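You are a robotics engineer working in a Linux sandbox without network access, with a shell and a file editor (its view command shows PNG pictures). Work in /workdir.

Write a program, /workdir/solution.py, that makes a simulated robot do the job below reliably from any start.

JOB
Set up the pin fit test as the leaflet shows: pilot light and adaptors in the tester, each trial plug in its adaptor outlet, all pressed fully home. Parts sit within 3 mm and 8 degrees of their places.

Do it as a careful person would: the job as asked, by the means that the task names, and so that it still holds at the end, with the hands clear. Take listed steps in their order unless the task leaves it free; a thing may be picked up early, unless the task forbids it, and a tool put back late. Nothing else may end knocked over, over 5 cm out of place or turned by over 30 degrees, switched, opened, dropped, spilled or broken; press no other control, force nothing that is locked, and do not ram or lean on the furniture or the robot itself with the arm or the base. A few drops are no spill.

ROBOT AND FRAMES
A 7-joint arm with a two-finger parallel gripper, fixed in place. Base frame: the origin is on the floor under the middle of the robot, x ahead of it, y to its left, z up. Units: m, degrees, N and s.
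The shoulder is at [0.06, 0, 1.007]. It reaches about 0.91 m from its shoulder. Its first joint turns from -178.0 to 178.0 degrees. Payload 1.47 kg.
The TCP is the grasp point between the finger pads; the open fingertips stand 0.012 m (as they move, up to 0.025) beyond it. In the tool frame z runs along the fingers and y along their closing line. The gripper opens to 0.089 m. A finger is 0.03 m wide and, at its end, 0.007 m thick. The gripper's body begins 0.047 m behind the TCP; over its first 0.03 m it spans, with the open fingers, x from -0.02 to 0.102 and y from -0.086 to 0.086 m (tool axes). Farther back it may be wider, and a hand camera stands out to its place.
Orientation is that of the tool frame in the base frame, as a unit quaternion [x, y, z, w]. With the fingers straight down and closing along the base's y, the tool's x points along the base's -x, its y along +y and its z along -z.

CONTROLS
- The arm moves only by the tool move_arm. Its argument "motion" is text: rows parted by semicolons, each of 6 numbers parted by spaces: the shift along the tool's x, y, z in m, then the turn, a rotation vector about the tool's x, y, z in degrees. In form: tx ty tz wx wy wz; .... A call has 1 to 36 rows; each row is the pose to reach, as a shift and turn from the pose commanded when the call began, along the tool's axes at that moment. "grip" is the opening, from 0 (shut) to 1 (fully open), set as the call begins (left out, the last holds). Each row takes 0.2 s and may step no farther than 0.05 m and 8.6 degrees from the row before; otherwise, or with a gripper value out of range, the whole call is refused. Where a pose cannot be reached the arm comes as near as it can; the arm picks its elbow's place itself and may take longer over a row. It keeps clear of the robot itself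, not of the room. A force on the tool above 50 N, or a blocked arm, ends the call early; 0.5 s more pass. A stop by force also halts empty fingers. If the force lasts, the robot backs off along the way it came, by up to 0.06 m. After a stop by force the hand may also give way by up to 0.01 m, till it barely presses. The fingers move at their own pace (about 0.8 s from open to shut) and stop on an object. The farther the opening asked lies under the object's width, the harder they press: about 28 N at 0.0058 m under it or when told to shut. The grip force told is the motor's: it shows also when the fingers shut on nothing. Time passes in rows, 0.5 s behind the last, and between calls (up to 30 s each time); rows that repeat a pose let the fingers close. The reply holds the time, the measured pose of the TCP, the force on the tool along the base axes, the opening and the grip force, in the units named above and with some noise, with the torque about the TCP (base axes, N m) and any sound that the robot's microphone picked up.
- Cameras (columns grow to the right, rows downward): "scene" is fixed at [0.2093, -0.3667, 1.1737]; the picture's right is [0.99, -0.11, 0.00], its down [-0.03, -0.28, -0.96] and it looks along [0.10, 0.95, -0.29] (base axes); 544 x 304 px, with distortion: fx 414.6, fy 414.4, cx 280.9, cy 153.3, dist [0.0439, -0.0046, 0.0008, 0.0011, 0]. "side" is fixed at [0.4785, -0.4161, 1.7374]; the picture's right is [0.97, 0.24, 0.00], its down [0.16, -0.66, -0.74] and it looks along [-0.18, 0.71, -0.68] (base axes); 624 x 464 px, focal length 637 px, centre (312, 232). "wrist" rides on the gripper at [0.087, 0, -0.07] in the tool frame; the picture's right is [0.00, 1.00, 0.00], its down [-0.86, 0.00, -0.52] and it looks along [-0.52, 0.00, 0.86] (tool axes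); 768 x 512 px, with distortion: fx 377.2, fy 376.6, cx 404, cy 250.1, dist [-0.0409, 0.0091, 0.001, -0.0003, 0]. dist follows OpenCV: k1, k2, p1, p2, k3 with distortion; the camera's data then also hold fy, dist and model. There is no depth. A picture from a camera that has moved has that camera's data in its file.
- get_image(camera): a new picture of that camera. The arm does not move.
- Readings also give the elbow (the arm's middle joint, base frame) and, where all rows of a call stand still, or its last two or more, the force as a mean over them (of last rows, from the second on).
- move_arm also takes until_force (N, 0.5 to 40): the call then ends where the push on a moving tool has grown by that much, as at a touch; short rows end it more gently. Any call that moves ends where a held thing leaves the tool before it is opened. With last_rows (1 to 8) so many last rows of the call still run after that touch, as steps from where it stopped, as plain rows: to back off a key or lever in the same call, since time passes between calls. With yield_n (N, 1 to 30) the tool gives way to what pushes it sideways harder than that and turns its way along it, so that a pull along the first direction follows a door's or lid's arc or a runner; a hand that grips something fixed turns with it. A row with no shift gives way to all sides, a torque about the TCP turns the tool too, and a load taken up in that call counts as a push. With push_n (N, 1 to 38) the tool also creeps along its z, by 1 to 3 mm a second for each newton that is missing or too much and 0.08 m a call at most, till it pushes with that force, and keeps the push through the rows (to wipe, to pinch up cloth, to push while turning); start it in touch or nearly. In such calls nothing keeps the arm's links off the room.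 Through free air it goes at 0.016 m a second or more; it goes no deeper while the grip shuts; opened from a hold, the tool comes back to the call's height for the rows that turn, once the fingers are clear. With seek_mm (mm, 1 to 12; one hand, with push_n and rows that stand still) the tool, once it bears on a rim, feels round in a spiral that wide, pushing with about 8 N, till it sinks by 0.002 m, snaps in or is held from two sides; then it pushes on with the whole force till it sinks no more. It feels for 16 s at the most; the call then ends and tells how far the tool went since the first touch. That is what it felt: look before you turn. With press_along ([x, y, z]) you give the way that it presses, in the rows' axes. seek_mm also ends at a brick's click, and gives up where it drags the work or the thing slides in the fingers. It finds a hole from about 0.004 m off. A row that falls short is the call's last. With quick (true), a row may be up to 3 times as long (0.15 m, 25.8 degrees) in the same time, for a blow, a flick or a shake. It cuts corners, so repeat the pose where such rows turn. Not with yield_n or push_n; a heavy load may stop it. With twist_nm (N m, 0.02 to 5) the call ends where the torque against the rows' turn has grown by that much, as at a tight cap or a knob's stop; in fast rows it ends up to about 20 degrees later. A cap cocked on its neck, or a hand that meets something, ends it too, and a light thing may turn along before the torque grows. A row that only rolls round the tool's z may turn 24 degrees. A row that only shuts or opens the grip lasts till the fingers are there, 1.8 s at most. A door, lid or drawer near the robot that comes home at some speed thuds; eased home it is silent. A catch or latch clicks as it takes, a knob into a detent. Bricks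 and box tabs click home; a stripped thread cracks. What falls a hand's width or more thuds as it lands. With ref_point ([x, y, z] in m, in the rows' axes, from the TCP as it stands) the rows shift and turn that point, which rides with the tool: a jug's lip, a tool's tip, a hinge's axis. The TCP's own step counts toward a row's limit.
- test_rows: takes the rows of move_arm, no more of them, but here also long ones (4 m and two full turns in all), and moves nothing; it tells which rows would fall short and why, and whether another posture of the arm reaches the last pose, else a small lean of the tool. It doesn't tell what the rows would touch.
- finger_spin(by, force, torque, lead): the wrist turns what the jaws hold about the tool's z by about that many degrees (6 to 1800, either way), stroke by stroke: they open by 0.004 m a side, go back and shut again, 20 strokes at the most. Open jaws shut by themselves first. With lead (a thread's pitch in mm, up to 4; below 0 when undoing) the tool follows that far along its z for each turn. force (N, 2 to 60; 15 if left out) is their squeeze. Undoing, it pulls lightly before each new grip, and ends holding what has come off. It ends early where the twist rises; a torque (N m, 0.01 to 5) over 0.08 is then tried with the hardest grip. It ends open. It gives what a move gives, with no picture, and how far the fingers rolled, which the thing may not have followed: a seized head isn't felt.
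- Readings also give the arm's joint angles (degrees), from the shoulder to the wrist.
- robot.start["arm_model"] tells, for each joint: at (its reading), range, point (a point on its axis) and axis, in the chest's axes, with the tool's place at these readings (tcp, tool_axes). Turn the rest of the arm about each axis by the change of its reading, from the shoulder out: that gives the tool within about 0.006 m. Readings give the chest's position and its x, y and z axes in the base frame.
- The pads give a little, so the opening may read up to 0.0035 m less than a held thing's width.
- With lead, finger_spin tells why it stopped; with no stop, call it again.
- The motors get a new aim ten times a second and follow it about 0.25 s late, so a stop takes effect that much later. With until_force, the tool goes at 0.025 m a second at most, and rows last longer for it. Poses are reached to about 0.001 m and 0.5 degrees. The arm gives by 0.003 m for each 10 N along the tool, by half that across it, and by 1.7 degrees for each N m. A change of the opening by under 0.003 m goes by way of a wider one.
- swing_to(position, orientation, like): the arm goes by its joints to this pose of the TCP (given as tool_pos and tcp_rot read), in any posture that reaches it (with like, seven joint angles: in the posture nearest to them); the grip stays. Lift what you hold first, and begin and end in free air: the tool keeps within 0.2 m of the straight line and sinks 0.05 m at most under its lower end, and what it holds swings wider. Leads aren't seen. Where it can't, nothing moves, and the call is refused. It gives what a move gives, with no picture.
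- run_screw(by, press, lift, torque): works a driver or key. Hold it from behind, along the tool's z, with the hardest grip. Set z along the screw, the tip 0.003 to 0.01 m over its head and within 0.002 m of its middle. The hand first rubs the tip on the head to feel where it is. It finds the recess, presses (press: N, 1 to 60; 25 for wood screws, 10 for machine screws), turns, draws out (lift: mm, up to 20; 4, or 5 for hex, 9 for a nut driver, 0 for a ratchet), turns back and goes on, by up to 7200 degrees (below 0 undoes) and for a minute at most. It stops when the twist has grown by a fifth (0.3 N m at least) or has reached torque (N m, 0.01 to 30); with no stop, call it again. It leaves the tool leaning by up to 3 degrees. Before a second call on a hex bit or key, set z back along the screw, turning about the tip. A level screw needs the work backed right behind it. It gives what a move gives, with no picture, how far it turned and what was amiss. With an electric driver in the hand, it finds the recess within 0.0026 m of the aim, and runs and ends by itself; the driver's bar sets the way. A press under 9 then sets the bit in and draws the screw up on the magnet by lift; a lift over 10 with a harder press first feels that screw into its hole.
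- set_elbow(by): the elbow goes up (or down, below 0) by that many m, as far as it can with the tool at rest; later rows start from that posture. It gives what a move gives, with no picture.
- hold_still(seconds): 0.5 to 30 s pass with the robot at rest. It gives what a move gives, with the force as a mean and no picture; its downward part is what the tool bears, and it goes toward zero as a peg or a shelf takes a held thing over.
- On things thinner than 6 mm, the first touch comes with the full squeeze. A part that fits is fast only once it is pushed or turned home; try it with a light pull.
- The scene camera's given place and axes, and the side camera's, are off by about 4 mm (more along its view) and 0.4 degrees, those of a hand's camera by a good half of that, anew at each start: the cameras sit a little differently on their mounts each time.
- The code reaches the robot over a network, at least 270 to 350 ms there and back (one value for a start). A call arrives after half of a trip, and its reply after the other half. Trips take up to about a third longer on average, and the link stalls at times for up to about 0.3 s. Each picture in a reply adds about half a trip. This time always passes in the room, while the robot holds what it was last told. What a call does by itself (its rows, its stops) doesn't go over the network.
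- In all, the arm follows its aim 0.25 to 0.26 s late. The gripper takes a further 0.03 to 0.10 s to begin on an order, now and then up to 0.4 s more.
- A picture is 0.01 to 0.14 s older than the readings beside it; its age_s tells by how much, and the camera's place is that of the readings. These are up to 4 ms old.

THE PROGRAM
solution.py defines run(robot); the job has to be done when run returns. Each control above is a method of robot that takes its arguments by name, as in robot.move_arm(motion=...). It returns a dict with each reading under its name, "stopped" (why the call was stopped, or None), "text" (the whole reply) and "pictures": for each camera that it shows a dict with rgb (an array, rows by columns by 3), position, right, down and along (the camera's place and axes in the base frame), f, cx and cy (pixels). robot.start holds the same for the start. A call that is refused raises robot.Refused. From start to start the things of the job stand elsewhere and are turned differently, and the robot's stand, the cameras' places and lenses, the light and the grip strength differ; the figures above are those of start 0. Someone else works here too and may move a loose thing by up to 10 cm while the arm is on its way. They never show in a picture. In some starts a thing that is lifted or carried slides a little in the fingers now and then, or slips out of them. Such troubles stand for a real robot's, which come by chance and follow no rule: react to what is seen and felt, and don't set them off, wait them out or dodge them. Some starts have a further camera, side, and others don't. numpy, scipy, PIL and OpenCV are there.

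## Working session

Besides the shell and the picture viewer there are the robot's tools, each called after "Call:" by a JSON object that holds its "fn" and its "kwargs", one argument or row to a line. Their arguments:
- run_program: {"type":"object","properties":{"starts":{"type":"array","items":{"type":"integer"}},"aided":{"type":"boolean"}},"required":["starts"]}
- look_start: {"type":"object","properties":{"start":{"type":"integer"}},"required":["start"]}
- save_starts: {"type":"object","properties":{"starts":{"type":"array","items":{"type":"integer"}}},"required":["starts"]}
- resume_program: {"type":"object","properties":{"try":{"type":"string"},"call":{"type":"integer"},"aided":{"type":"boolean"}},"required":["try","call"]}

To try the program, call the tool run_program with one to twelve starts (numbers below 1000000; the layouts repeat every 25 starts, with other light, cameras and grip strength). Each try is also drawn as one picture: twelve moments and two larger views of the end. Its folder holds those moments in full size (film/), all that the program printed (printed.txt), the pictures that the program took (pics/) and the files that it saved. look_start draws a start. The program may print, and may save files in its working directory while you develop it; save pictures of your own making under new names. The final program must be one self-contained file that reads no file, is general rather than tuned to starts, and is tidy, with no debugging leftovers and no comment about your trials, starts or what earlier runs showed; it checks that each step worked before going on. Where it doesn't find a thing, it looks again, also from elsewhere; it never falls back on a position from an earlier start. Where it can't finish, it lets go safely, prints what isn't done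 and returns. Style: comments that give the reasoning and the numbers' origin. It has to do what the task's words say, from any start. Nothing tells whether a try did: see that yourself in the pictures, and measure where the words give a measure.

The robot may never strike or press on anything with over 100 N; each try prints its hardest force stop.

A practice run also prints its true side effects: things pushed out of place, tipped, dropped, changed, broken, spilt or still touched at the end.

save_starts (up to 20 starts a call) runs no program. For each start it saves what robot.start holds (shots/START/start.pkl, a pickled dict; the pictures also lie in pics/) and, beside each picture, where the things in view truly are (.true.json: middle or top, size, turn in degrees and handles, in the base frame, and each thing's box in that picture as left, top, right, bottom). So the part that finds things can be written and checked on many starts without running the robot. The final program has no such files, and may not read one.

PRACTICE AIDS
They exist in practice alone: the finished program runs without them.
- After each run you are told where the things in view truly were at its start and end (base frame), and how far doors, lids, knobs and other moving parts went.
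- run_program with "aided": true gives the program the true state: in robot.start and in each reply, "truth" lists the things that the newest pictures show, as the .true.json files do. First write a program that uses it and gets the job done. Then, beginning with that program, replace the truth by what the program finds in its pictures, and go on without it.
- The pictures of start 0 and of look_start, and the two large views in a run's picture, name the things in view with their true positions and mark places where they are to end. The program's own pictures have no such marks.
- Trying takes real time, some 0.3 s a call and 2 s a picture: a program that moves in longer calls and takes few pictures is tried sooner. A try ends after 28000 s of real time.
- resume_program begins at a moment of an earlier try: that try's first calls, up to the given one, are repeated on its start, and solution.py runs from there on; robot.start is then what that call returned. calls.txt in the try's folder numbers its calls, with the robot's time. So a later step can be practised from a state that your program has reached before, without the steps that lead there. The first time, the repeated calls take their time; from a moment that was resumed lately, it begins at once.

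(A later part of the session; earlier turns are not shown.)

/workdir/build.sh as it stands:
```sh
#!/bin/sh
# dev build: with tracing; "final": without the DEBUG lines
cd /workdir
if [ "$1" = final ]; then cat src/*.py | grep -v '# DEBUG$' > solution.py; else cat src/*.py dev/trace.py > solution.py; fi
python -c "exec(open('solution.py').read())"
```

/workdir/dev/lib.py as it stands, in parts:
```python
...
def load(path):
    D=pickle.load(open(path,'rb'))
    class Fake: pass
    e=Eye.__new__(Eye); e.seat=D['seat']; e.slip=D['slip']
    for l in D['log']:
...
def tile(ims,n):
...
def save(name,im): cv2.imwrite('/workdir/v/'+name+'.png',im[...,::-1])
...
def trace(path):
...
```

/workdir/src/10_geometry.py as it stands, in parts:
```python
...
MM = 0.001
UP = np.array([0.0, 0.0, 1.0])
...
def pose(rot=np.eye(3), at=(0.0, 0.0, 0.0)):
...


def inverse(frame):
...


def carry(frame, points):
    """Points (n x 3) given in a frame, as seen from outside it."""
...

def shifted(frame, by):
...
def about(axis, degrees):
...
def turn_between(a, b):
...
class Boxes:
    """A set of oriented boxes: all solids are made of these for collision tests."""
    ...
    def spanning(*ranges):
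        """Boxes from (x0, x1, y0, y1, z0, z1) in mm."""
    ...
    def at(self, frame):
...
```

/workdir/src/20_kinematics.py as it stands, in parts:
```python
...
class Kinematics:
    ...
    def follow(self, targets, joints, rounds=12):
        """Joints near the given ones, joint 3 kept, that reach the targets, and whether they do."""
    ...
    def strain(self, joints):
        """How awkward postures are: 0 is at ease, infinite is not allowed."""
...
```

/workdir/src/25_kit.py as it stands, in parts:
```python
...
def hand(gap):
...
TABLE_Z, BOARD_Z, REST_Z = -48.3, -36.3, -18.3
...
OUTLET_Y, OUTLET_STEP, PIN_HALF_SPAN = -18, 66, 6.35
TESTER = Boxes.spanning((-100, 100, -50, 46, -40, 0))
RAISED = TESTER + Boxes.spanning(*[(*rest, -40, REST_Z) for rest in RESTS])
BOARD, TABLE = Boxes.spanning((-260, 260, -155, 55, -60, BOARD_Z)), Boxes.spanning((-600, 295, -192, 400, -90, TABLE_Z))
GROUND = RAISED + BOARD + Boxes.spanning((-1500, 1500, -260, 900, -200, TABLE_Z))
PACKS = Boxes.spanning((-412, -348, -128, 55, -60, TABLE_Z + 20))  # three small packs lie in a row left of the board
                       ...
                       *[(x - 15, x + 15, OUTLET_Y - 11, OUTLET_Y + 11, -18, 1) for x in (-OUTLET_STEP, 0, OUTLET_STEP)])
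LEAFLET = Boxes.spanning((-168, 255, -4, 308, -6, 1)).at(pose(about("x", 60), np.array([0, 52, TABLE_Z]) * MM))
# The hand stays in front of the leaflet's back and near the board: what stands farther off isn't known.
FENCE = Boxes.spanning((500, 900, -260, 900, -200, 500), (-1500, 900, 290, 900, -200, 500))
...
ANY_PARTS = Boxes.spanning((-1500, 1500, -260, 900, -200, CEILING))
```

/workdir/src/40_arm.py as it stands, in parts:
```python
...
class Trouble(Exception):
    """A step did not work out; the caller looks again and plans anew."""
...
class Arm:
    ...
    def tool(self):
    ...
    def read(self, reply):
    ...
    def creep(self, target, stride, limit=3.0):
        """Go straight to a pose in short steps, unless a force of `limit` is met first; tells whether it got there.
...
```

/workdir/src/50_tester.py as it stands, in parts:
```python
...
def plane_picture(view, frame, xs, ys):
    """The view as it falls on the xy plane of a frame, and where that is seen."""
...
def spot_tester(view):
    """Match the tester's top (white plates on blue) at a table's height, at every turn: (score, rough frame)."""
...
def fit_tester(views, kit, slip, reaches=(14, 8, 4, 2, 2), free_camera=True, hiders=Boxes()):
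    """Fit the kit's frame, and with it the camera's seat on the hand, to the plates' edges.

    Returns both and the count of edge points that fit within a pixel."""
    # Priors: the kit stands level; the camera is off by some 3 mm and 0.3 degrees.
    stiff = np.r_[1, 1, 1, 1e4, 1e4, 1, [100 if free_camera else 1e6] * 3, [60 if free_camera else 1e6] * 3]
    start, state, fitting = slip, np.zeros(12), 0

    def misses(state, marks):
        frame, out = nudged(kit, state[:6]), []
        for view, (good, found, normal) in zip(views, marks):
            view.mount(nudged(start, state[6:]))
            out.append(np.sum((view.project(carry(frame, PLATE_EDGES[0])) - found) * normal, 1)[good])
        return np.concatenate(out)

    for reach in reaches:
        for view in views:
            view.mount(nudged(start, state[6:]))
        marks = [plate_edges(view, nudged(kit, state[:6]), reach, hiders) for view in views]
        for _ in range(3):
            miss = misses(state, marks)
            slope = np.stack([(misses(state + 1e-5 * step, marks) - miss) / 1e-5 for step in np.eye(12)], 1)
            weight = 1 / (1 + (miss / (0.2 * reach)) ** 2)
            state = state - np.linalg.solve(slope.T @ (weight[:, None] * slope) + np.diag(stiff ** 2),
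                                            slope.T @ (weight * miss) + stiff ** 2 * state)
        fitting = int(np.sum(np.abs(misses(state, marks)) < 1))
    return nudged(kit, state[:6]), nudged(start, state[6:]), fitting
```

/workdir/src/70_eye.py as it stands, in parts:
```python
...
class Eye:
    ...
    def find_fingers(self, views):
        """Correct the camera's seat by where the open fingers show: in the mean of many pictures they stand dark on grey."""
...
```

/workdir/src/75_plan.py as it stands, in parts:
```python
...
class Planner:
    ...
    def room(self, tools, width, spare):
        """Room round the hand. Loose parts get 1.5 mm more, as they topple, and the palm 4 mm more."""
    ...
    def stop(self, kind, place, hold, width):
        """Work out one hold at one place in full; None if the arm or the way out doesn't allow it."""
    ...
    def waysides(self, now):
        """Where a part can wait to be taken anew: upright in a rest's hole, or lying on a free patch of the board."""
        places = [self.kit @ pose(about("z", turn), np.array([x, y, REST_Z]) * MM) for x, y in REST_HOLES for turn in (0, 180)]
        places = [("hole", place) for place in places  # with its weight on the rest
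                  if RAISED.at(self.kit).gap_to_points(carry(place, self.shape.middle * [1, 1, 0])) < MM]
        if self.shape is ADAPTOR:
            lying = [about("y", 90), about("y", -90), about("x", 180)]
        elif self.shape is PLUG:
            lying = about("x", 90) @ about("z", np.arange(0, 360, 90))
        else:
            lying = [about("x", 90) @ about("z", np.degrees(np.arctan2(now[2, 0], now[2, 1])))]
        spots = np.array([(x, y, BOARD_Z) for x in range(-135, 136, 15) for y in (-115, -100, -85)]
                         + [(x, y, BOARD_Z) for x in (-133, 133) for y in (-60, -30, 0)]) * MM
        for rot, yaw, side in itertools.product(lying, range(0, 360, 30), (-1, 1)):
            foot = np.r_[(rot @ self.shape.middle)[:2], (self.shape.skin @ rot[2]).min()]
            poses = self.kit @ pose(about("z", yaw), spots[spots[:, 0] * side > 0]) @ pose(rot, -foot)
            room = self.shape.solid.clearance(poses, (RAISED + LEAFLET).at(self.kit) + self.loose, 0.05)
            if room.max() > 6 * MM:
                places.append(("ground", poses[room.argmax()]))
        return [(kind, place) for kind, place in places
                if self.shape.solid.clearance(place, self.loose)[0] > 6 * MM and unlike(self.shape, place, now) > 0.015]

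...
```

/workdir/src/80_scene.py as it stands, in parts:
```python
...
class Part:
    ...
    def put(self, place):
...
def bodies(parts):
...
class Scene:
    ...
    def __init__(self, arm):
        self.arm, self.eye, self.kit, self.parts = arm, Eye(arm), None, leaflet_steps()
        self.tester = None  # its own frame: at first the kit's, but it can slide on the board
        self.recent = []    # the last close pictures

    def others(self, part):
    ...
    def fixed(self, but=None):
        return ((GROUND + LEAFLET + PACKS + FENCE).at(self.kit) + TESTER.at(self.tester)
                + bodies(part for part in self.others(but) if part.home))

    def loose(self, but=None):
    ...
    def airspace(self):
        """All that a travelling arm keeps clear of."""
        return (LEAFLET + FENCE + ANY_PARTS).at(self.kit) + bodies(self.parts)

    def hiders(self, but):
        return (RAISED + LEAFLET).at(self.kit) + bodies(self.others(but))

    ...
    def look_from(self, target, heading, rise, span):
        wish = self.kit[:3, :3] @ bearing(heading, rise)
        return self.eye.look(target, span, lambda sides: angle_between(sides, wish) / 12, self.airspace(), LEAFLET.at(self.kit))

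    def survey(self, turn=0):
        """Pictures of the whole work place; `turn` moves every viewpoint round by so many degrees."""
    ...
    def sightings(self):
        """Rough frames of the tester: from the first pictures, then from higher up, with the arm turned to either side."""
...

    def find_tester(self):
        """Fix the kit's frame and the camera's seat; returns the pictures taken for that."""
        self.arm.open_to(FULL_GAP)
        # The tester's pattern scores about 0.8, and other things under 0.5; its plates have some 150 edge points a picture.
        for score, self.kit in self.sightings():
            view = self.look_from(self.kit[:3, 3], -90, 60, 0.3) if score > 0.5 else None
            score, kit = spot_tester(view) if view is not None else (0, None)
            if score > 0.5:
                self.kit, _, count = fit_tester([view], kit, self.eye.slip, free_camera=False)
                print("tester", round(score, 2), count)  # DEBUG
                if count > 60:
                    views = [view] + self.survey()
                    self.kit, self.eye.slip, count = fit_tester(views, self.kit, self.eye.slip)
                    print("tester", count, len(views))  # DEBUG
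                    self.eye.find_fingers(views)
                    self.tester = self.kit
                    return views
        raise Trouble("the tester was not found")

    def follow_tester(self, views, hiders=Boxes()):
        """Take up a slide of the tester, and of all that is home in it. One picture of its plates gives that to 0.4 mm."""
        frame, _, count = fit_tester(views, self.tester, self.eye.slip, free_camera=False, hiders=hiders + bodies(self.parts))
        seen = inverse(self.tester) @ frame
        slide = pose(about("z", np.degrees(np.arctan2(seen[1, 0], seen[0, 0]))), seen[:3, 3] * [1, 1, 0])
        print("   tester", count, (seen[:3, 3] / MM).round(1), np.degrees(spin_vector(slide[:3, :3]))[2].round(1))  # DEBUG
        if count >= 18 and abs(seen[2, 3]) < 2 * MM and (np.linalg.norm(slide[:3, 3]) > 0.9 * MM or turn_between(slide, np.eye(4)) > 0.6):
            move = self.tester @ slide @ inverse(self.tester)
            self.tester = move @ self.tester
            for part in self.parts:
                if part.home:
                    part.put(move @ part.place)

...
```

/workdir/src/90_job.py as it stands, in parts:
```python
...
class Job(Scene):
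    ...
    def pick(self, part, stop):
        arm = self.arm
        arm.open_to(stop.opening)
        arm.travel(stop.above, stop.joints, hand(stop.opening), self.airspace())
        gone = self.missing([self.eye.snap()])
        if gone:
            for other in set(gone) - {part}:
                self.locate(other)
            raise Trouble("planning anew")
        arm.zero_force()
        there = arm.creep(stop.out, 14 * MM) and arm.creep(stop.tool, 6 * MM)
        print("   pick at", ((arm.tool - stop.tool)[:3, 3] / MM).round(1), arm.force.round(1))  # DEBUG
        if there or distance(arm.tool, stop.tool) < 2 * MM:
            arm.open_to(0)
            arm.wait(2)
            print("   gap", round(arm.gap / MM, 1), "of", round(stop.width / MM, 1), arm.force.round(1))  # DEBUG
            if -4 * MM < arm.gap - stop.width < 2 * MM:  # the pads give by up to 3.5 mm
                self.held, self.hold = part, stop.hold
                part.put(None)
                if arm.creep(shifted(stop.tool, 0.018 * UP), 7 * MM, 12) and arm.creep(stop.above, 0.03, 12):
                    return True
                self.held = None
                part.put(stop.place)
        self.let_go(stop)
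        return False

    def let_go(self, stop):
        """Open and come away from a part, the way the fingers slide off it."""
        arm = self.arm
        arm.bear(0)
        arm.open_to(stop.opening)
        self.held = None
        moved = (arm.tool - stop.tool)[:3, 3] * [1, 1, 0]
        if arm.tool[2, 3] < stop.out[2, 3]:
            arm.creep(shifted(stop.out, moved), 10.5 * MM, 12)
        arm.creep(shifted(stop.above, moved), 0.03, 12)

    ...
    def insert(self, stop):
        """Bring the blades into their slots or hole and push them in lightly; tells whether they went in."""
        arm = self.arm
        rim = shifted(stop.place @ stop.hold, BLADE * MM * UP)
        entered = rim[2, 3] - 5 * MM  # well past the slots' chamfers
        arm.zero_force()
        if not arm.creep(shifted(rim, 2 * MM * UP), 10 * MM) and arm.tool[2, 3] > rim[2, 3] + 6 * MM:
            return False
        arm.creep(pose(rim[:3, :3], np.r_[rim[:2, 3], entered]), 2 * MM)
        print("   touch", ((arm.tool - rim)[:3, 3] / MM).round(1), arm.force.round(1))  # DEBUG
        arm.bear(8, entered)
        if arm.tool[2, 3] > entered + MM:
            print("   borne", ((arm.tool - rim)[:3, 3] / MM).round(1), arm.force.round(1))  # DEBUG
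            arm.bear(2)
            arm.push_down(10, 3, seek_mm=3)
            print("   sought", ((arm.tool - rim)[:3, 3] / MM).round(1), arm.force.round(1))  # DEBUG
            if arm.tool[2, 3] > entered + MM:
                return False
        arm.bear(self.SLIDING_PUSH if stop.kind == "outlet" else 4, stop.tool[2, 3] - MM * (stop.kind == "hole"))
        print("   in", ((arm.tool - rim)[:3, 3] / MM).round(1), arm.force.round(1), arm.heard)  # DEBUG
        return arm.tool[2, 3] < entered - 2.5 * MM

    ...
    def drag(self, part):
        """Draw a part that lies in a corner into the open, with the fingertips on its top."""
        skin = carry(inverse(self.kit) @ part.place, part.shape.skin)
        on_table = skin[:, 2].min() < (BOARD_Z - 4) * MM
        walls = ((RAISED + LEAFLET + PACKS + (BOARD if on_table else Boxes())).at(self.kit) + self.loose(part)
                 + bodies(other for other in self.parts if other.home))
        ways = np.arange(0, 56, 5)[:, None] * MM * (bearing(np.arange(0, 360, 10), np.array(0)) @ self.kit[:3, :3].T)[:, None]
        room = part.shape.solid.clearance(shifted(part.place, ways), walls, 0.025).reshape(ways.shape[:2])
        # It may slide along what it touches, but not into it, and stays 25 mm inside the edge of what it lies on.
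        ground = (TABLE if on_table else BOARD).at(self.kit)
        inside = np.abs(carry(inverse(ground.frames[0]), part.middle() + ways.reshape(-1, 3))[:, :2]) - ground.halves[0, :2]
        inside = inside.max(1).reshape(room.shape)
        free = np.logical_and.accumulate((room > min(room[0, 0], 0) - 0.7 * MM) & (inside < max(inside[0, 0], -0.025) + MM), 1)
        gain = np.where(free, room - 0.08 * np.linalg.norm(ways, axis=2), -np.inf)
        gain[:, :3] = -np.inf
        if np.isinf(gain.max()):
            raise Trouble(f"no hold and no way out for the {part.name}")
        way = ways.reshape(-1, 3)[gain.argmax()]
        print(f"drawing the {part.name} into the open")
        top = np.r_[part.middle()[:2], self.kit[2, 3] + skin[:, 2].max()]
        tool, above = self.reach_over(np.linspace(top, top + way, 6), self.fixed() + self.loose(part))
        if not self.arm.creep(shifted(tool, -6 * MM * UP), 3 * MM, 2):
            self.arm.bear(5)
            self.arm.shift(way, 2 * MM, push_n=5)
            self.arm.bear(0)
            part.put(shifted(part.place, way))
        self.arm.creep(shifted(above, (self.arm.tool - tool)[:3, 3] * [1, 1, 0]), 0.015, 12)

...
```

```bash
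cd /workdir && python dev/sum.py 015 | cut -c1-420
```

```text
# 015_start1 
 =pilot@60; ground 28 13 13 [285 -75 -35]; outlet 28 69 23 [ 90 -86 -22]; in hand 0.35 0.35 [-0.1 0.1 -0.6] [0.8 1.3 1.9]; touch [ 0.4 0.6 -0.2] [0.3 0.3 4.2]; borne [ 1.3 1.1 -0.2] [-0.8 -0.8 8.5]; sought [-1.2 2.3 -9.6] [-0.5 -0.6 6.5]; ok
 =white@359; outlet 66 29 15 [ -79 -132 -13]; ok
 =black@522; outlet 66 5 0 [156 -16 -5]; ok
 =blue@674; outlet 16 0 0 [-309 -76 -11]; in hand 0.41 0.41 [0.2 0. 0.1] [-0. 0.4 -0. ]; ok
 =green@826; outlet 16 68 22 [ 14 -175 -34]; ok
 =yellow@965; ground 27 16 15 [ 46 -103 -28]; outlet 27 67 23 [ 76 -115 -28]; ok
 =red@1209; hole 27 15 83 [-236 56 -29]; outlet 27 0 0 [ 215 -104 4]; in hand 0.61 0.6 [-0.3 -0.1 2.3] [ 0. -0.4 0. ]; ok; final [0.41, 0.46, 0.6, 0.63, 0.73]
# 015_start3 
 =pilot@54; outlet 28 30 30 [ -48 -165 -15]; ok
 =white@246; outlet 66 34 22 [ 65 -150 -18]; ok
 =black@395; outlet 66 34 15 [ 259 -166 -19]; ok
 =blue@550; ground 58 30 30 [-208 70 -34]; outlet 16 60 30 [ 75 -114 -22]; touch [0.5 0.9 0.6] [-0.5 -1.2 5.6]; borne [0.5 0.9 0.6] [-0. -0.7 7.1]; sought [ 1.6 -3.7 -10.6] [-0.1 -0.2 7.2]; ok
 =green@806; hole 27 8 83 [-86 -87 -28]; outlet 16 0 0 [ 150 -105 4]; ok
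 =yellow@1070; ground 27 19 0 [274 -31 -33]; the yellow plug may have been moved; anew; ground 27 19 0 [274 -31 -33]; the yellow plug may have been moved; anew; ground 27 19 0 [274 -31 -33]; outlet 27 82 7 [ 76 -115 -28]; ok
 =red@1416; ground 27 44 30 [-273 -68 -34]; outlet 27 15 75 [ -75 -115 -28]; ok; final [0.34, 0.4, 0.55, 0.61, 0.67]
# 015_start6 
 =pilot@53; outlet 28 28 30 [-239 21 -4]; ok
 =white@248; outlet 36 5 23 [-313 -69 -25]; ok
 =black@394; outlet 66 34 15 [ 252 -167 -19]; ok
 =blue@550; ground 58 1 0 [ -1 -79 -28]; outlet 27 15 75 [ 75 -100 -28]; ok
 =green@812; outlet 27 38 52 [ -54 -132 -28]; ok
 =yellow@970; outlet 27 0 0 [ 59 -168 -11]; ok
 =red@1104; outlet 27 29 75 [ 110 -170 -35]; ok; final [0.36, 0.43, 0.62, 0.62, 0.69]
# 015_start8 
 =pilot@53; outlet 28 21 23 [ 82 -79 -3]; in hand 0.41 0.41 [ 0.3 0. -0.2] [-3.5 0.5 -8.3]; touch [0.5 0.3 1.7] [-0.6 -1.1 6.1]; borne [0.6 0.4 1.7] [-0.5 -0.2 7. ]; sought [-0.3 0.5 -8.7] [-0.8 -0.2 5.9]; ok
 =white@231; ground 27 54 53 [-230 71 -14]; outlet 66 45 45 [ 74 -115 -18]; in hand 0.62 0.45 [3. 0. 2.8] [-0. 2.1 0. ]; touch [ 0.3 -0. 0.1] [-0.2 -0.6 3.6]; borne [0.3 0.3 0.2] [-0.2 -0.6 7.5]; sought [ 1.7 -1.9 -8.9] [-0.6 -0.5 6.6]; ok
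 =black@489; outlet 66 20 0 [ 278 -103 -26]; gap 66.9 of 65.8 [-0.7 -0.5 2.3]; ok
 =blue@623; ground 58 30 30 [-152 -59 -28]; outlet 27 15 75 [ 75 -116 -28]; tester 14 [-0.3  1.  -0.6] -0.3; ok
 =green@842; outlet 27 23 68 [ -65 -108 -28]; ok
 =yellow@985; outlet 27 23 67 [246 -16 -28]; refused; ok
 =red@1124; outlet 27 0 0 [ 135 -167 -11]; ok; final [0.32, 0.37, 0.57, 0.59, 0.68]
# 015_start10 
 =pilot@50; outlet 28 23 22 [ 47 -175 -15]; ok
 =white@227; ground 27 8 8 [-321 -84 -30]; outlet 66 60 30 [ -89 -115 -18]; ok
 =black@448; outlet 66 2 0 [208 -28 -4]; ok
 =blue@595; outlet 16 8 7 [-278 -20 -11]; ok
 =green@721; outlet 16 0 0 [280 -26 -11]; ok
 =yellow@843; ground 16 8 8 [135 -13 -22]; outlet 16 53 37 [ 75 -115 -22]; in hand 0.5 0.2 [-18.5 0. 6. ] [ 0. -32.8 -0. ]; in hand 0.58 0.57 [2. 0.1 1.3] [0. 2.4 0. ]; touch [0.9 0.7 4.8] [ 0.1 -0.7 3.1]; borne [1. 0.7 4.7] [ 0.1 -0.8 7.6]; sought [ 2.5 -4.3 -6.2] [ 0.1 -0.3 6.7]; in [ 3. -4.4 -6.6] [-0.4 -1. 11.5] snap; the yellow plug did not go in; in hand 0.58 0.55 [-2.2 -0. 1.3] [ 0. -3.6 -0. ]; touch [ 0.4 -0.
 =red@1147; outlet 27 22 68 [-238 -64 -28]; tester 51 [-0.9  0.3 -1.5] -0.0; ok; final [0.36, 0.46, 0.6, 0.58, 0.69]
# 015_start11 
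 =pilot@52; outlet 28 22 23 [ 48 -142 -3]; in hand 0.5 0.49 [1.4 0. 0.3] [2.8 2. 6.4]; ok
 =white@237; ground 27 15 15 [-320 -38 -30]; in hand 0.44 0.34 [-0.1 -0. 4.7] [-0. -4.6 -0. ]; laid [0. 0.2 4.2] [-0.1 0.6 3.5]; outlet 66 66 23 [ -75 -115 -18]; in hand 0.52 0.52 [2. 0. 1.3] [ 0. 4.3 -0. ]; touch [-0.2 -0.1 0.6] [-0.2 -0.9 3.1]; borne [-0.1 -0.1 0.7] [-0.3 -0.2 7.2]; sought [-1.5 2.3 -9.7] [ 0.5 -0.4 6.2]; ok
 =black@481; outlet 36 5 23 [136 25 -13]; ok
 =blue@611; ground 58 1 0 [-180 -59 -28]; outlet 27 22 67 [ -90 -100 -28]; tester 32 [-0.3  0.9 -0.7] -0.0; ok
 =green@838; ground 27 1 0 [ 206 -146 -28]; the yellow plug may have been moved; anew; outlet 27 14 75 [ 207 -146 -28]; tester 30 [ -0.1 -66.2   2.6] 0.1; ok
 =yellow@1014; outlet 27 54 15 [ 131 -159 -30]; ok
 =red@1147; outlet 16 22 68 [ -4 -68 -5]; tester 31 [-0.  -0.9 -0.7] 0.4; touch [ 1. -0.1 -0.7] [ 2. -3. 2.7]; ok; final [0.33, 0.48, 0.61, 0.6, 0.7]
# 015_start12 
 =pilot@55; outlet 28 22 22 [245 -65 -4]; in hand 0.5 0.5 [ 0.3 0. -0.6] [-2.8 1.3 -6.4]; ok
 =white@239; outlet 66 41 8 [-180 -70 -12]; ok
 =black@400; ground 66 22 22 [123 20 -18]; outlet 66 61 30 [ -89 -114 -18]; ok
 =blue@637; ground 16 12 30 [-284 25 -30]; outlet 16 45 45 [ -90 -115 -22]; tester 8 [12.5  0.5  0.5] 0.1; ok
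 =green@877; outlet 16 0 0 [ 16 -180 -11]; in hand 0.53 0.35 [1.5 0. 2.5] [ 0. -1.3 0. ]; touch [0.5 0.3 2.7] [-0.7 -0.4 5. ]; borne [0.5 0.5 2.6] [-0.1 0.3 7.2]; sought [ 1.6 -1.6 -8. ] [-0.3 0. 6.6]; ok
 =yellow@1015; ground 58 1 0 [ 58 -84 -28]; outlet 27 8 82 [ 76 -100 -28]; in hand 0.56 0.55 [-1.8 0. -0.6] [ 0. -0.9 0. ]; ok
 =red@1255; outlet 27 0 0 [ 148 -160 -10]; touch [ 0.2 0.1 -0.7] [-0.9 -1.1 4.4]; in [ 0. -0. -6.8] [ 0.3 0.8 11.3] snap; the red plug did not go in; in hand 0.62 0.37 [0.6 0. 3.2] [ 0. -0.3 -0. ]; ok; final [0.33, 0.44, 0.58, 0.62, 0.7]
# 015_start13 
 =pilot@49; outlet 28 68 23 [-300 -173 -34]; ok
 =white@242; outlet 36 22 15 [-15 -99 -5]; ok
 =black@376; the yellow plug may have been moved; outlet 66 5 0 [155 -14 -5]; ok
 =blue@509; ground 27 8 8 [-238 -15 -28]; pick at [ 0. -0.4 1.6] [-0.7 -0.2 2.3]; in hand 0.41 0.41 [ 0.2 -0. 1. ] [-0. -1.1 0.1]; outlet 27 8 83 [ -75 -115 -28]; the yellow plug may have been moved; anew; outlet 27 8 83 [ -75 -116 -28]; touch [ 1.2 0.4 -1.3] [1.6 1.8 2. ]; ok
 =green@762; outlet 27 15 75 [ 47 -143 -28]; gap 0.5 of 27.3 [ 0.1 -0.5 0.1]; the fingers did not get hold of the green plug; low fit green plug 0.06; looking round for the green plug; ground 27 1 0 [ 85 -97 -28]; outlet 27 15 75 [ -74 -115 -28]; ok
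 =yellow@1048; ground 27 7 15 [ 128 -182 -38]; outlet 27 22 68 [ 60 -115 -28]; ok
 =red@1268; outlet 27 31 68 [-286 -93 -37]; ok; final [0.42, 0.41, 0.61, 0.6, 0.69]
# 015_start14 
 =pilot@56; outlet 28 30 30 [ -37 -125 -4]; ok
 =white@262; outlet 36 5 23 [-286 -33 -24]; swing stopped: the held thing left the tool; the commanded pose is now the measured one; looking round for the white adaptor; outlet 36 5 23 [-284 -38 -25]; ok
 =black@498; low fit black adaptor 0.06; looking round for the black adaptor; ground 27 26 15 [274 1 -22]; in hand 0.47 0.38 [2.3 0.3 2.9] [ 0.1 -0.3 0. ]; laid [0.6 0.6 5.4] [ 0.2 -0.2 3.2]; hole 66 55 38 [-32 -84 -18]; outlet 66 1 0 [190 -37 -4]; ok
 =blue@907; hole 27 8 83 [ -87 -104 -28]; in hand 0.54 0.52 [-1.7 -0. -1. ] [0. 0.4 0. ]; outlet 16 0 0 [ 151 -105 4]; in hand 0.41 0.41 [ 0.3 0. -0. ] [ 0. 0.8 -0. ]; ok
 =green@1163; ground 58 1 0 [ 77 -77 -28]; outlet 27 15 75 [ -74 -115 -28]; ok
 =yellow@1433; ground 27 0 0 [125 11 -28]; outlet 27 75 15 [ -89 -114 -28]; in hand 0.4 0.38 [2. 0. 1.4] [0. 2.2 0. ]; ok
 =red@1698; hole 27 34 83 [-176 -165 -34]; outlet 27 0 0 [ 150 -105 4]; ok; final [0.32, 0.42, 0.55, 0.58, 0.66]
# 015_start16 
 =pilot@53; outlet 28 22 22 [-244 -3 -4]; in hand 0.41 0.41 [ 0.3 -0. -0.4] [ -4.3 0.8 -10.1]; ok
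 =white@254; ground 27 8 7 [ -63 -120 -18]; laid [0.2 0.3 2.6] [-0.2 0.2 1.6]; outlet 66 37 52 [ -75 -116 -18]; in hand 0.7 0.67 [1.4 0.1 2. ] [ 0. 2.6 -0. ]; ok
 =black@502; ground 66 60 30 [293 -14 -34]; outlet 66 22 68 [ 75 -114 -18]; swing stopped: the held thing left the tool; the commanded pose is now the measured one; looking round for the black adaptor; outlet 66 23 68 [ 68 -119 -18]; ok
 =blue@853; outlet 16 1 0 [ 38 -161 -11]; ok
 =green@988; outlet 16 1 0 [ -89 -163 -11]; ok
 =yellow@1121; ground 58 1 0 [137 -74 -28]; outlet 27 8 82 [ -76 -115 -28]; ok
 =red@1379; outlet 27 0 0 [-263 -167 -11]; ok; final [0.32, 0.46, 0.61, 0.6, 0.69]
```

```bash
cd /workdir && ls shots | wc -l && python - <<'E'
import json,glob,numpy as np
for s in range(25):
    T={}
    for f in glob.glob(f'shots/{s}/**/*.true.json',recursive=True):
        d=json.load(open(f)); d=d if isinstance(d,list) else d.get('things',d)
        for t in d: T[t['name']]=t
    te=T.get('pin fit tester'); 
    if not te: print(s,'no tester',len(T)); continue
    key=[k for k in te if 'turn' in k][0]; a=np.radians(te[key]); R=np.array([[np.cos(a),-np.sin(a)],[np.sin(a),np.cos(a)]])
    o=[]
    for n in ('pin fit test leaflet','pin fit test work board','pink plug pack','yellow clip pack'):
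        if n in T: o.append((n[-7:],((np.array(T[n]['centre'])-te['centre'])[:2]@R*1000).round().tolist(),round(T[n][key]-te[key])))
    print(s,o)
E
```

```text
30Traceback (most recent call last):
  File "<stdin>", line 9, in <module>
IndexError: list index out of range
```

```bash
cd /workdir && python - <<'E'
import json,glob,numpy as np
for s in range(25):
    T={}
    for f in glob.glob(f'shots/{s}/**/*.true.json',recursive=True):
        d=json.load(open(f)); d=d if isinstance(d,list) else d.get('things',d)
        for t in d: T[t['name']]=t
    te=T.get('pin fit tester'); 
    if not te: print(s,'no tester',len(T)); continue
    if s==1: print(te)
    key=[k for k in te if k.startswith(('yaw','turn','angle'))]
    if not key: print(te); break
    key=key[0]; a=np.radians(te[key]); R=np.array([[np.cos(a),-np.sin(a)],[np.sin(a),np.cos(a)]])
    o=[]
    for n in ('pin fit test leaflet','pin fit test work board','pink plug pack','yellow clip pack'):
        if n in T: o.append((n[-7:],((np.array(T[n]['centre'])-te['centre'])[:2]@R*1000).round().tolist(),round(T[n][key]-te[key])))
    print(s,o)
E
awk '/== yellow/,/== red/' runs/015_start10/notes.txt; awk '/== red/,/zzz/' runs/015_start12/notes.txt
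```

```text
0 [('k board', [-0.0, -48.0], 0)]
1 no tester 16
2 [('leaflet', [42.0, 154.0], 0), ('k board', [0.0, -48.0], 0)]
3 [('k board', [0.0, -48.0], 0)]
4 no tester 7
5 [('k board', [-0.0, -48.0], 0)]
6 no tester 7
7 [('k board', [0.0, -48.0], 0), ('ug pack', [-380.0, -106.0], 0)]
8 no tester 7
9 [('k board', [-0.0, -48.0], 0)]
10 [('k board', [0.0, -48.0], 0)]
11 no tester 7
12 [('leaflet', [78.0, 154.0], -1), ('k board', [-0.0, -48.0], 0)]
13 [('leaflet', [42.0, 153.0], 0), ('k board', [-0.0, -48.0], 0)]
14 [('leaflet', [65.0, 154.0], 0), ('k board', [0.0, -48.0], 0)]
15 [('leaflet', [42.0, 154.0], 0), ('k board', [-0.0, -48.0], 0)]
16 [('k board', [-0.0, -48.0], 0)]
17 [('k board', [-0.0, -48.0], 0)]
18 [('leaflet', [42.0, 153.0], 0), ('k board', [0.0, -48.0], 0)]
19 [('k board', [-0.0, -48.0], 0)]
20 no tester 7
21 [('leaflet', [42.0, 154.0], 0), ('k board', [-0.0, -48.0], 0), ('ug pack', [-380.0, -107.0], 0)]
22 [('leaflet', [42.0, 153.0], 0), ('k board', [-0.0, -48.0], 0)]
23 no tester 9
24 [('k board', [-0.0, -48.0], 0)]
== yellow plug 843.0
   presence [('yellow', 0.63, 0.62)]
  plan yellow ground 16 8.0 8.0 [135. -13. -22.]
   presence [('yellow', 0.56, 0.62)]
   pick at [ 0.2  0.1 -0.3] [-0.1  0.1 -0.4]
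   gap 16.0 of 15.7 [ 0.3 -0.3 -0.2]
   in hand 0.64 0.64 [-0.1  0.1 -0.3] [0.  0.1 0. ]
   laid [0.7 0.2 0.7] [-0.4 -0.4  3.6]
   presence [('yellow', 0.62, 0.59)]
  plan yellow outlet 16 53.0 37.0 [  75. -115.  -22.]
   presence [('yellow', 0.72, 0.59)]
   pick at [-0.1 -0.2 -0.1] [-0.8 -0.2 -0.9]
   gap 16.1 of 15.7 [-0.2 -0.3  0.1]
   tester 26 [-0.1  0.1  0.4] 0.1
   in hand 0.5 0.2 [-18.5   0.    6. ] [  0.  -32.8  -0. ]
   tester 69 [-0.2 -0.   0.3] -0.1
   in hand 0.58 0.57 [2.  0.1 1.3] [0.  2.4 0. ]
   touch [0.9 0.7 4.8] [ 0.1 -0.7  3.1]
   borne [1.  0.7 4.7] [ 0.1 -0.8  7.6]
   sought [ 2.5 -4.3 -6.2] [ 0.1 -0.3  6.7]
   in [ 3.  -4.4 -6.6] [-0.4 -1.  11.5] snap
the yellow plug did not go in
   tester 60 [-0.1  0.3  0.8] -0.0
   in hand 0.58 0.55 [-2.2 -0.   1.3] [ 0.  -3.6 -0. ]
   touch [ 0.4 -0.4 -1.1] [ 1.5 -1.5  3.7]
   in [ 0.9 -1.6 -7.7] [ 0.3 -0.6 11. ] snap
   press touch [0.9 0.4 5.4] [ 0.5 -0.3  6.4]
   pressed [ 0.8 -0.5  0.4] [-0.4  0.  28.4] snap
== red plug 1147.1
== red plug 1255.5
   presence [('red', 0.58, 0.57)]
  plan red outlet 27 0.0 0.0 [ 148. -160.  -10.]
   presence [('red', 0.58, 0.57)]
   pick at [0.  0.5 0.1] [0.  0.1 0.2]
   gap 27.6 of 27.3 [ 0.  -0.2  0.2]
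   tester 65 [0.2 0.4 0.1] 0.0
   in hand 0.65 0.65 [ 0.  -0.   0.1] [ 0.  -0.1 -0. ]
   touch [ 0.2  0.1 -0.7] [-0.9 -1.1  4.4]
   in [ 0.  -0.  -6.8] [ 0.3  0.8 11.3] snap
the red plug did not go in
   tester 64 [0.3 0.3 0.2] -0.0
   in hand 0.62 0.37 [0.6 0.  3.2] [ 0.  -0.3 -0. ]
   touch [ 0.3  0.2 -2.1] [2.3 1.7 1.5]
   in [ 0.8  0.4 -9.4] [-0.8 -0.5 10.9] snap
   press touch [0.8 0.9 5.6] [-0.9 -0.8  7.6]
   pressed [-0.   0.1  0.3] [-1.5 -1.1 29.2] snap
   tester 168 [ 0.   0.5 -0.3] -0.0
   final [0.33, 0.44, 0.58, 0.62, 0.7]
```

```bash
cd /workdir && export OMP_NUM_THREADS=1 OPENBLAS_NUM_THREADS=1 && cat > dev/t29.py <<'E'
exec(open('/workdir/dev/lib.py').read())
for run in sys.argv[1:]:
    D=trace('/workdir/runs/'+run); L=D['log']; kit=D['kit']
    for k,l in enumerate(L):
        if l['tag']=='call' and l['stopped']:
            for i in range(k-4,k+3):
                l=L[i]
                if l['tag']=='call': print(run,i,l['time'],'swing' if 'like' in l['args'] else 'rows',(carry(inverse(kit),l['tool'][:3,3])/MM).round(1),l['force'].round(1),round(l['gap']/MM,1),(l['stopped'] or '')[:40])
E
python dev/t29.py 015_start14 015_start16
```

```text
015_start14 189 311.8 swing [-281.3  -46.1   18.4] [-0.1  0.7 -1.3] 36.0 
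015_start14 190 313.1 swing [-281.5  -45.9   42.3] [ 0.6 -0.5 -0.9] 36.0 
015_start14 191 314.3 swing [-281.2  -46.3   64.7] [-0.8 -0.3 -0.6] 36.0 
015_start14 192 315.8 swing [-281.3  -46.1   90.6] [-0.2  0.   0.6] 31.5 
015_start14 193 317.5 swing [-280.9  -46.5   89.4] [-0.  -0.6  0.6] 0.0 the held thing left the tool; the comman
015_start14 194 319.0 rows [-281.2  -46.2   89.9] [ 0.4 -0.2  0.1] 0.0 
015_start14 195 321.5 swing [-305.7 -135.8  140.8] [-0.1  0.5  0.6] 0.0 
015_start16 425 647.5 swing [  63.3 -120.5    2.6] [-0.   1.  -0.5] 66.0 
015_start16 426 648.7 swing [  62.8 -120.2    8.7] [-0.   0.4  0.1] 66.0 
015_start16 427 649.8 swing [  63.4 -120.4   14.8] [-0.  -0.4 -0.8] 66.0 
015_start16 428 651.0 swing [  63.9 -120.5   34.5] [-0.7 -0.3  0.6] 66.0 
015_start16 429 652.1 swing [  64.  -118.6   37.8] [-0.1 -0.2  1.1] 0.0 the held thing left the tool; the comman
015_start16 430 653.8 rows [  63.4 -120.2   36.6] [-0.4  0.4 -0.1] 0.0 
015_start16 431 655.3 rows [  63.4 -120.2   36.5] [-0.1  0.1 -0.3] 0.0 
```

```bash
cd /workdir && export OMP_NUM_THREADS=1 OPENBLAS_NUM_THREADS=1 && cat > dev/t32.py <<'E'
exec(open('/workdir/dev/lib.py').read())
ims=[]
for run in ('015_start12','015_start1','015_start14'):
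    D=trace('/workdir/runs/'+run); L=D['log']; kit=D['kit']
    views=[D['view'](i) for i,l in enumerate(L[:60]) if l['tag']=='pic'][:12]
    F=kit@pose(about("x", 60), np.array([0, 52, TABLE_Z]) * MM)
    xs,ys=np.arange(-300,400,2)*MM,np.arange(330,-20,-2)*MM
    acc=0;n=0
    for v in views:
        rgb,seen=plane_picture(v,F,xs,ys)
        if carry(inverse(F),v.eye)[2]<0.05: continue
        acc=acc+rgb*seen[...,None]; n=n+seen
    ims.append(np.clip(acc/np.maximum(n,1)[...,None],0,255).astype(np.uint8)); ims.append(np.repeat((n*30)[...,None],3,2).astype(np.uint8))
save('leaf',tile(ims,2))
E
python dev/t32.py
```

```text
(no output)
```

View /workdir/v/leaf.png

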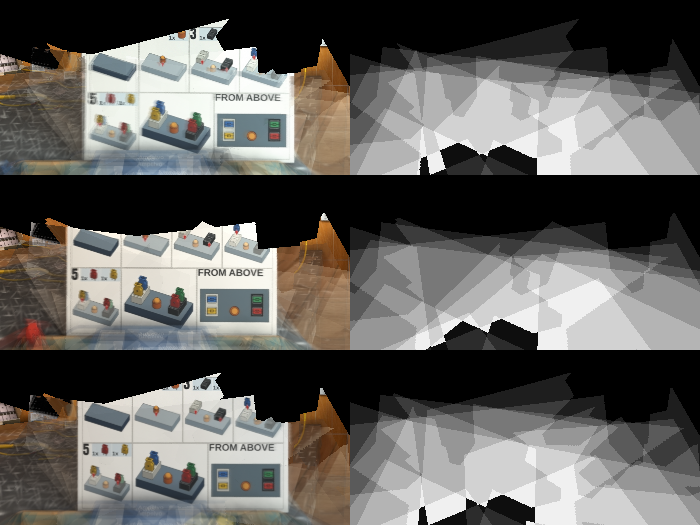

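```bash
cd /workdir && export OMP_NUM_THREADS=1 OPENBLAS_NUM_THREADS=1 && grep -n "LEAFLET" src/*.py | cut -c1-150 && python - <<'E'
def sub(p,a,b):
    s=open(p).read(); assert s.count(a)==1,(p,a,s.count(a)); open(p,'w').write(s.replace(a,b))
sub('src/25_kit.py','''LEAFLET = Boxes.spanning((-168, 255, -4, 308, -6, 1)).at(pose(about("x", 60), np.array([0, 52, TABLE_Z]) * MM))
''','''LEAFLET_PLANE, LEAFLET_ENDS = pose(about("x", 60), np.array([0, 52, TABLE_Z]) * MM), (-168, 255)
LEAFLET = Boxes.spanning((*LEAFLET_ENDS, -4, 308, -6, 1)).at(LEAFLET_PLANE)
''')
T='src/50_tester.py'
sub(T,'''    # Priors: the kit stands level; the camera is off by some 3 mm and 0.3 degrees.
    stiff = np.r_[1, 1, 1, 1e4, 1e4, 1,''','''    # Priors, in pixels a metre or radian: the kit stands level and stays where no edge moves it;
    # the camera is off by some 3 mm and 0.3 degrees.
    stiff = np.r_[200, 200, 200, 1e4, 1e4, 20,''')
s=open(T).read().rstrip('\n')
s+='''


def leaflet_shift(views, kit):
    """How far the leaflet stands to the right of its usual place: its white ends show against cloth and wall."""
    frame, xs = kit @ LEAFLET_PLANE, np.arange(-300, 400, 2) * MM
    pictures = [plane_picture(view, frame, xs, np.arange(60, 170, 5) * MM) for view in views if carry(inverse(frame), view.eye)[2] > 0.05]
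    white = sum((rgb.min(-1) * seen).sum(0) for rgb, seen in pictures) / (sum(seen.sum(0) for _, seen in pictures) + 1)
    rise = np.clip(ndimage.gaussian_filter1d(white + 0 * xs, 1.5, order=1), -15, 15)
    shifts = np.arange(-100, 101) * MM
    score = np.interp(LEAFLET_ENDS[0] * MM + shifts, xs, rise) - np.interp(LEAFLET_ENDS[1] * MM + shifts, xs, rise)
    return shifts[np.argmax(score - 20 * np.abs(shifts))]


'''
open(T,'w').write(s)
S='src/80_scene.py'
sub(S,'''        self.recent = []    # the last close pictures
''','''        self.leaflet = None
        self.recent = []    # the last close pictures
''')
sub(S,'''((GROUND + LEAFLET + PACKS + FENCE).at(self.kit) + TESTER.at(self.tester)''','''((GROUND + PACKS + FENCE).at(self.kit) + self.leaflet + TESTER.at(self.tester)''')
sub(S,'''(LEAFLET + FENCE + ANY_PARTS).at(self.kit) + bodies(self.parts)''','''(FENCE + ANY_PARTS).at(self.kit) + self.leaflet + bodies(self.parts)''')
sub(S,'''(RAISED + LEAFLET).at(self.kit) + bodies(self.others(but))''','''RAISED.at(self.kit) + self.leaflet + bodies(self.others(but))''')
sub(S,'''self.airspace(), LEAFLET.at(self.kit))''','''self.airspace(), self.leaflet)''')
sub(S,'''        for score, self.kit in self.sightings():
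            view = self.look_from(self.kit[:3, 3], -90, 60, 0.3) if score > 0.5 else None
            score, kit = spot_tester(view) if view is not None else (0, None)
            if score > 0.5:
                self.kit, _, count = fit_tester([view], kit, self.eye.slip, free_camera=False)
                print("tester", round(score, 2), count)  # DEBUG
                if count > 60:
                    views = [view] + self.survey()
                    self.kit, self.eye.slip, count = fit_tester(views, self.kit, self.eye.slip)
                    print("tester", count, len(views))  # DEBUG
                    self.eye.find_fingers(views)
                    self.tester = self.kit
                    return views
''','''        for score, rough in self.sightings():
            if score < 0.5:
                continue
            self.set_kit(rough)
            view = self.look_from(rough[:3, 3], -90, 60, 0.3)
            score, rough = spot_tester(view) if view is not None else (0, None)
            if score < 0.5:
                continue
            kit, _, count = fit_tester([view], rough, self.eye.slip, free_camera=False)
            print("tester", round(score, 2), count)  # DEBUG
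            if count > 60:
                self.set_kit(kit)
                views = [view] + self.survey()
                kit, self.eye.slip, count = fit_tester(views, kit, self.eye.slip)
                self.eye.find_fingers(views)
                self.set_kit(kit, [leaflet_shift(views, kit)])
                print("tester", count, len(views), leaflet_shift(views, kit))  # DEBUG
                return views
''')
sub(S,'''    def find_tester(self):''','''    def set_kit(self, kit, shifts=(-0.05, 0.05)):
        """Until the leaflet has been measured, it counts as standing 5 cm to either side."""
        self.kit = self.tester = kit
        self.leaflet = sum((LEAFLET.at(kit @ pose(at=(shift, 0, 0))) for shift in shifts), Boxes())

    def find_tester(self):''')
sub(S,'''        if count >= 18 and abs(seen[2, 3]) < 2 * MM and (np.linalg.norm(slide[:3, 3]) > 0.9 * MM or turn_between(slide, np.eye(4)) > 0.6):
''','''        way = np.linalg.norm(slide[:3, 3]) + OUTLET_STEP * MM * abs(slide[1, 0])  # of the outer outlets
        if count >= 18 and abs(seen[2, 3]) < 2 * MM and 1.3 * MM < way < 12 * MM:
''')
J='src/90_job.py'
sub(J,'''((RAISED + LEAFLET + PACKS + (BOARD if on_table else Boxes())).at(self.kit) + self.loose(part)''','''((RAISED + PACKS + (BOARD if on_table else Boxes())).at(self.kit) + self.leaflet + self.loose(part)''')
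sub('src/75_plan.py','''(RAISED + LEAFLET).at(self.kit) + self.loose, 0.05)''','''RAISED.at(self.kit) + self.loose, 0.05)''')
sub(J,'''                if arm.creep(shifted(stop.tool, 0.018 * UP), 7 * MM, 12) and arm.creep(stop.above, 0.03, 12):
                    return True
                self.held = None
                part.put(stop.place)
''','''                if arm.creep(shifted(stop.tool, 0.018 * UP), 7 * MM, 12):
                    self.lift(stop)
                    return True
                arm.creep(stop.tool, 7 * MM, 15)
                part.put(stop.place)
''')
sub(J,'''    def let_go(self, stop):''','''    def lift(self, stop):
        """Raise the held part over all loose ones. One from near the table's edge is brought inward, where a fall does no harm."""
        arm, shape, stops = self.arm, self.held.shape, [stop.above]
        middle = carry(inverse(self.kit) @ stop.place, shape.middle)
        inward = self.kit[:3, :3] @ (np.clip(middle, (-1, -0.11, -1), (0.21, 1, 1)) - middle)  # to 8 cm from the edges
        load = hand(stop.width) + shape.solid.at(inverse(stop.hold))
        for share, rise in itertools.product((1, 0.6) if np.linalg.norm(inward) > 0.015 else (), (0, 0.02, 0.045)):
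            ends = shifted(arm.tool, share * inward + rise * UP), shifted(stop.above, share * inward)
            path = np.concatenate([np.linspace(arm.tool, ends[0], 12)[1:], np.linspace(*ends, 8)])
            joints, reached = arm.kin.follow(path, np.tile(arm.joints, (len(path), 1)))
            if (reached.all() and np.isfinite(arm.kin.strain(joints)).all()
                    and arm.room(joints, load, self.fixed() + self.loose()).min() > 4 * MM):
                print("   inward", (share * np.linalg.norm(inward) / MM).round(), rise)  # DEBUG
                stops = ends
                break
        if not all(arm.creep(end, 0.025, 8) for end in stops):
            raise Trouble(f"the {self.held.name} met something on its way up")

    def let_go(self, stop):''')
sub(J,'''arm.force.round(1), arm.heard)  # DEBUG
        return arm.tool[2, 3] < entered - 2.5 * MM''','''arm.force.round(1))  # DEBUG
        return arm.tool[2, 3] < entered - MM''')
E
./build.sh; cat > dev/t33.py <<'E'
exec(open('/workdir/dev/lib.py').read())
for d in sorted(glob.glob('/workdir/runs/01[345]_start*/trace.pkl')):
    D=trace(os.path.dirname(d)); L=D['log']; kit=D['kit']
    views=[D['view'](i) for i,l in enumerate(L[:60]) if l['tag']=='pic'][:12]
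    rough=spot_tester(views[0])[1]; k1,_,c=fit_tester([views[0]],rough,np.eye(4),free_camera=False)
    k2,slip,c2=fit_tester(views,k1,np.eye(4))
    print(d[14:25],round(leaflet_shift(views,kit)/MM),c,c2,((k2-kit)[:3,3]/MM).round(2),turn_between(k2,kit).round(2))
E
python dev/t33.py
```

```text
src/25_kit.py:53:LEAFLET = Boxes.spanning((-168, 255, -4, 308, -6, 1)).at(pose(about("x", 60), np.array([0, 52, TABLE_Z]) * MM))
src/60_parts.py:47:HEADROOM = (GROUND + LEAFLET + PACKS).gap_to_points(SPACE)
src/60_parts.py:51:BACKDROPS = {"black": CLOTH, "white": LEAFLET + TESTER, "yellow": PACKS, "blue": PACKS}
src/60_parts.py:60:        seen[seen] = ~(TESTER + LEAFLET).at(kit).hide(view.eye, points[seen])
src/75_plan.py:192:            room = self.shape.solid.clearance(poses, (RAISED + LEAFLET).at(self.kit) + self.loose, 0.05)
src/80_scene.py:62:        return ((GROUND + LEAFLET + PACKS + FENCE).at(self.kit) + TESTER.at(self.tester)
src/80_scene.py:70:        return (LEAFLET + FENCE + ANY_PARTS).at(self.kit) + bodies(self.parts)
src/80_scene.py:73:        return (RAISED + LEAFLET).at(self.kit) + bodies(self.others(but))
src/80_scene.py:85:        return self.eye.look(target, span, lambda sides: angle_between(sides, wish) / 12, self.airspace(), LEAFLET.at(self.kit))
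src/90_job.py:230:        walls = ((RAISED + LEAFLET + PACKS + (BOARD if on_table else Boxes())).at(self.kit) + self.loose(part)
013_start0/ 0 152 1229 [-0.    0.   -0.02] 0.0
013_start2/ 0 152 1187 [0.   0.   0.01] 0.0
013_start4/ 0 152 1158 [-0.01 -0.    0.02] 0.0
013_start7/ 0 152 1120 [-0.  0.  0.] 0.0
014_start15 0 152 1156 [-0. -0. -0.] 0.0
014_start5/ 0 151 1240 [-0.  0. -0.] 0.0
014_start9/ 0 152 1268 [-0.  0. -0.] 0.0
015_start1/ 0 152 1166 [ 0.   -0.01  0.01] 0.01
015_start10 0 152 1158 [-0.    0.   -0.01] 0.0
015_start11 0 152 1233 [ 0.  0. -0.] 0.0
015_start12 32 152 1084 [-0.    0.   -0.01] 0.01
015_start13 0 152 1202 [0.01 0.   0.02] 0.0
015_start14 20 152 1215 [ 0.01  0.   -0.03] 0.0
015_start16 0 152 1247 [ 0.01  0.   -0.  ] 0.0
015_start3/ 0 152 1163 [ 0.   -0.    0.03] 0.0
015_start6/ 0 152 1232 [-0. -0.  0.] 0.0
015_start8/ 0 152 1157 [-0.    0.01 -0.01] 0.0
```

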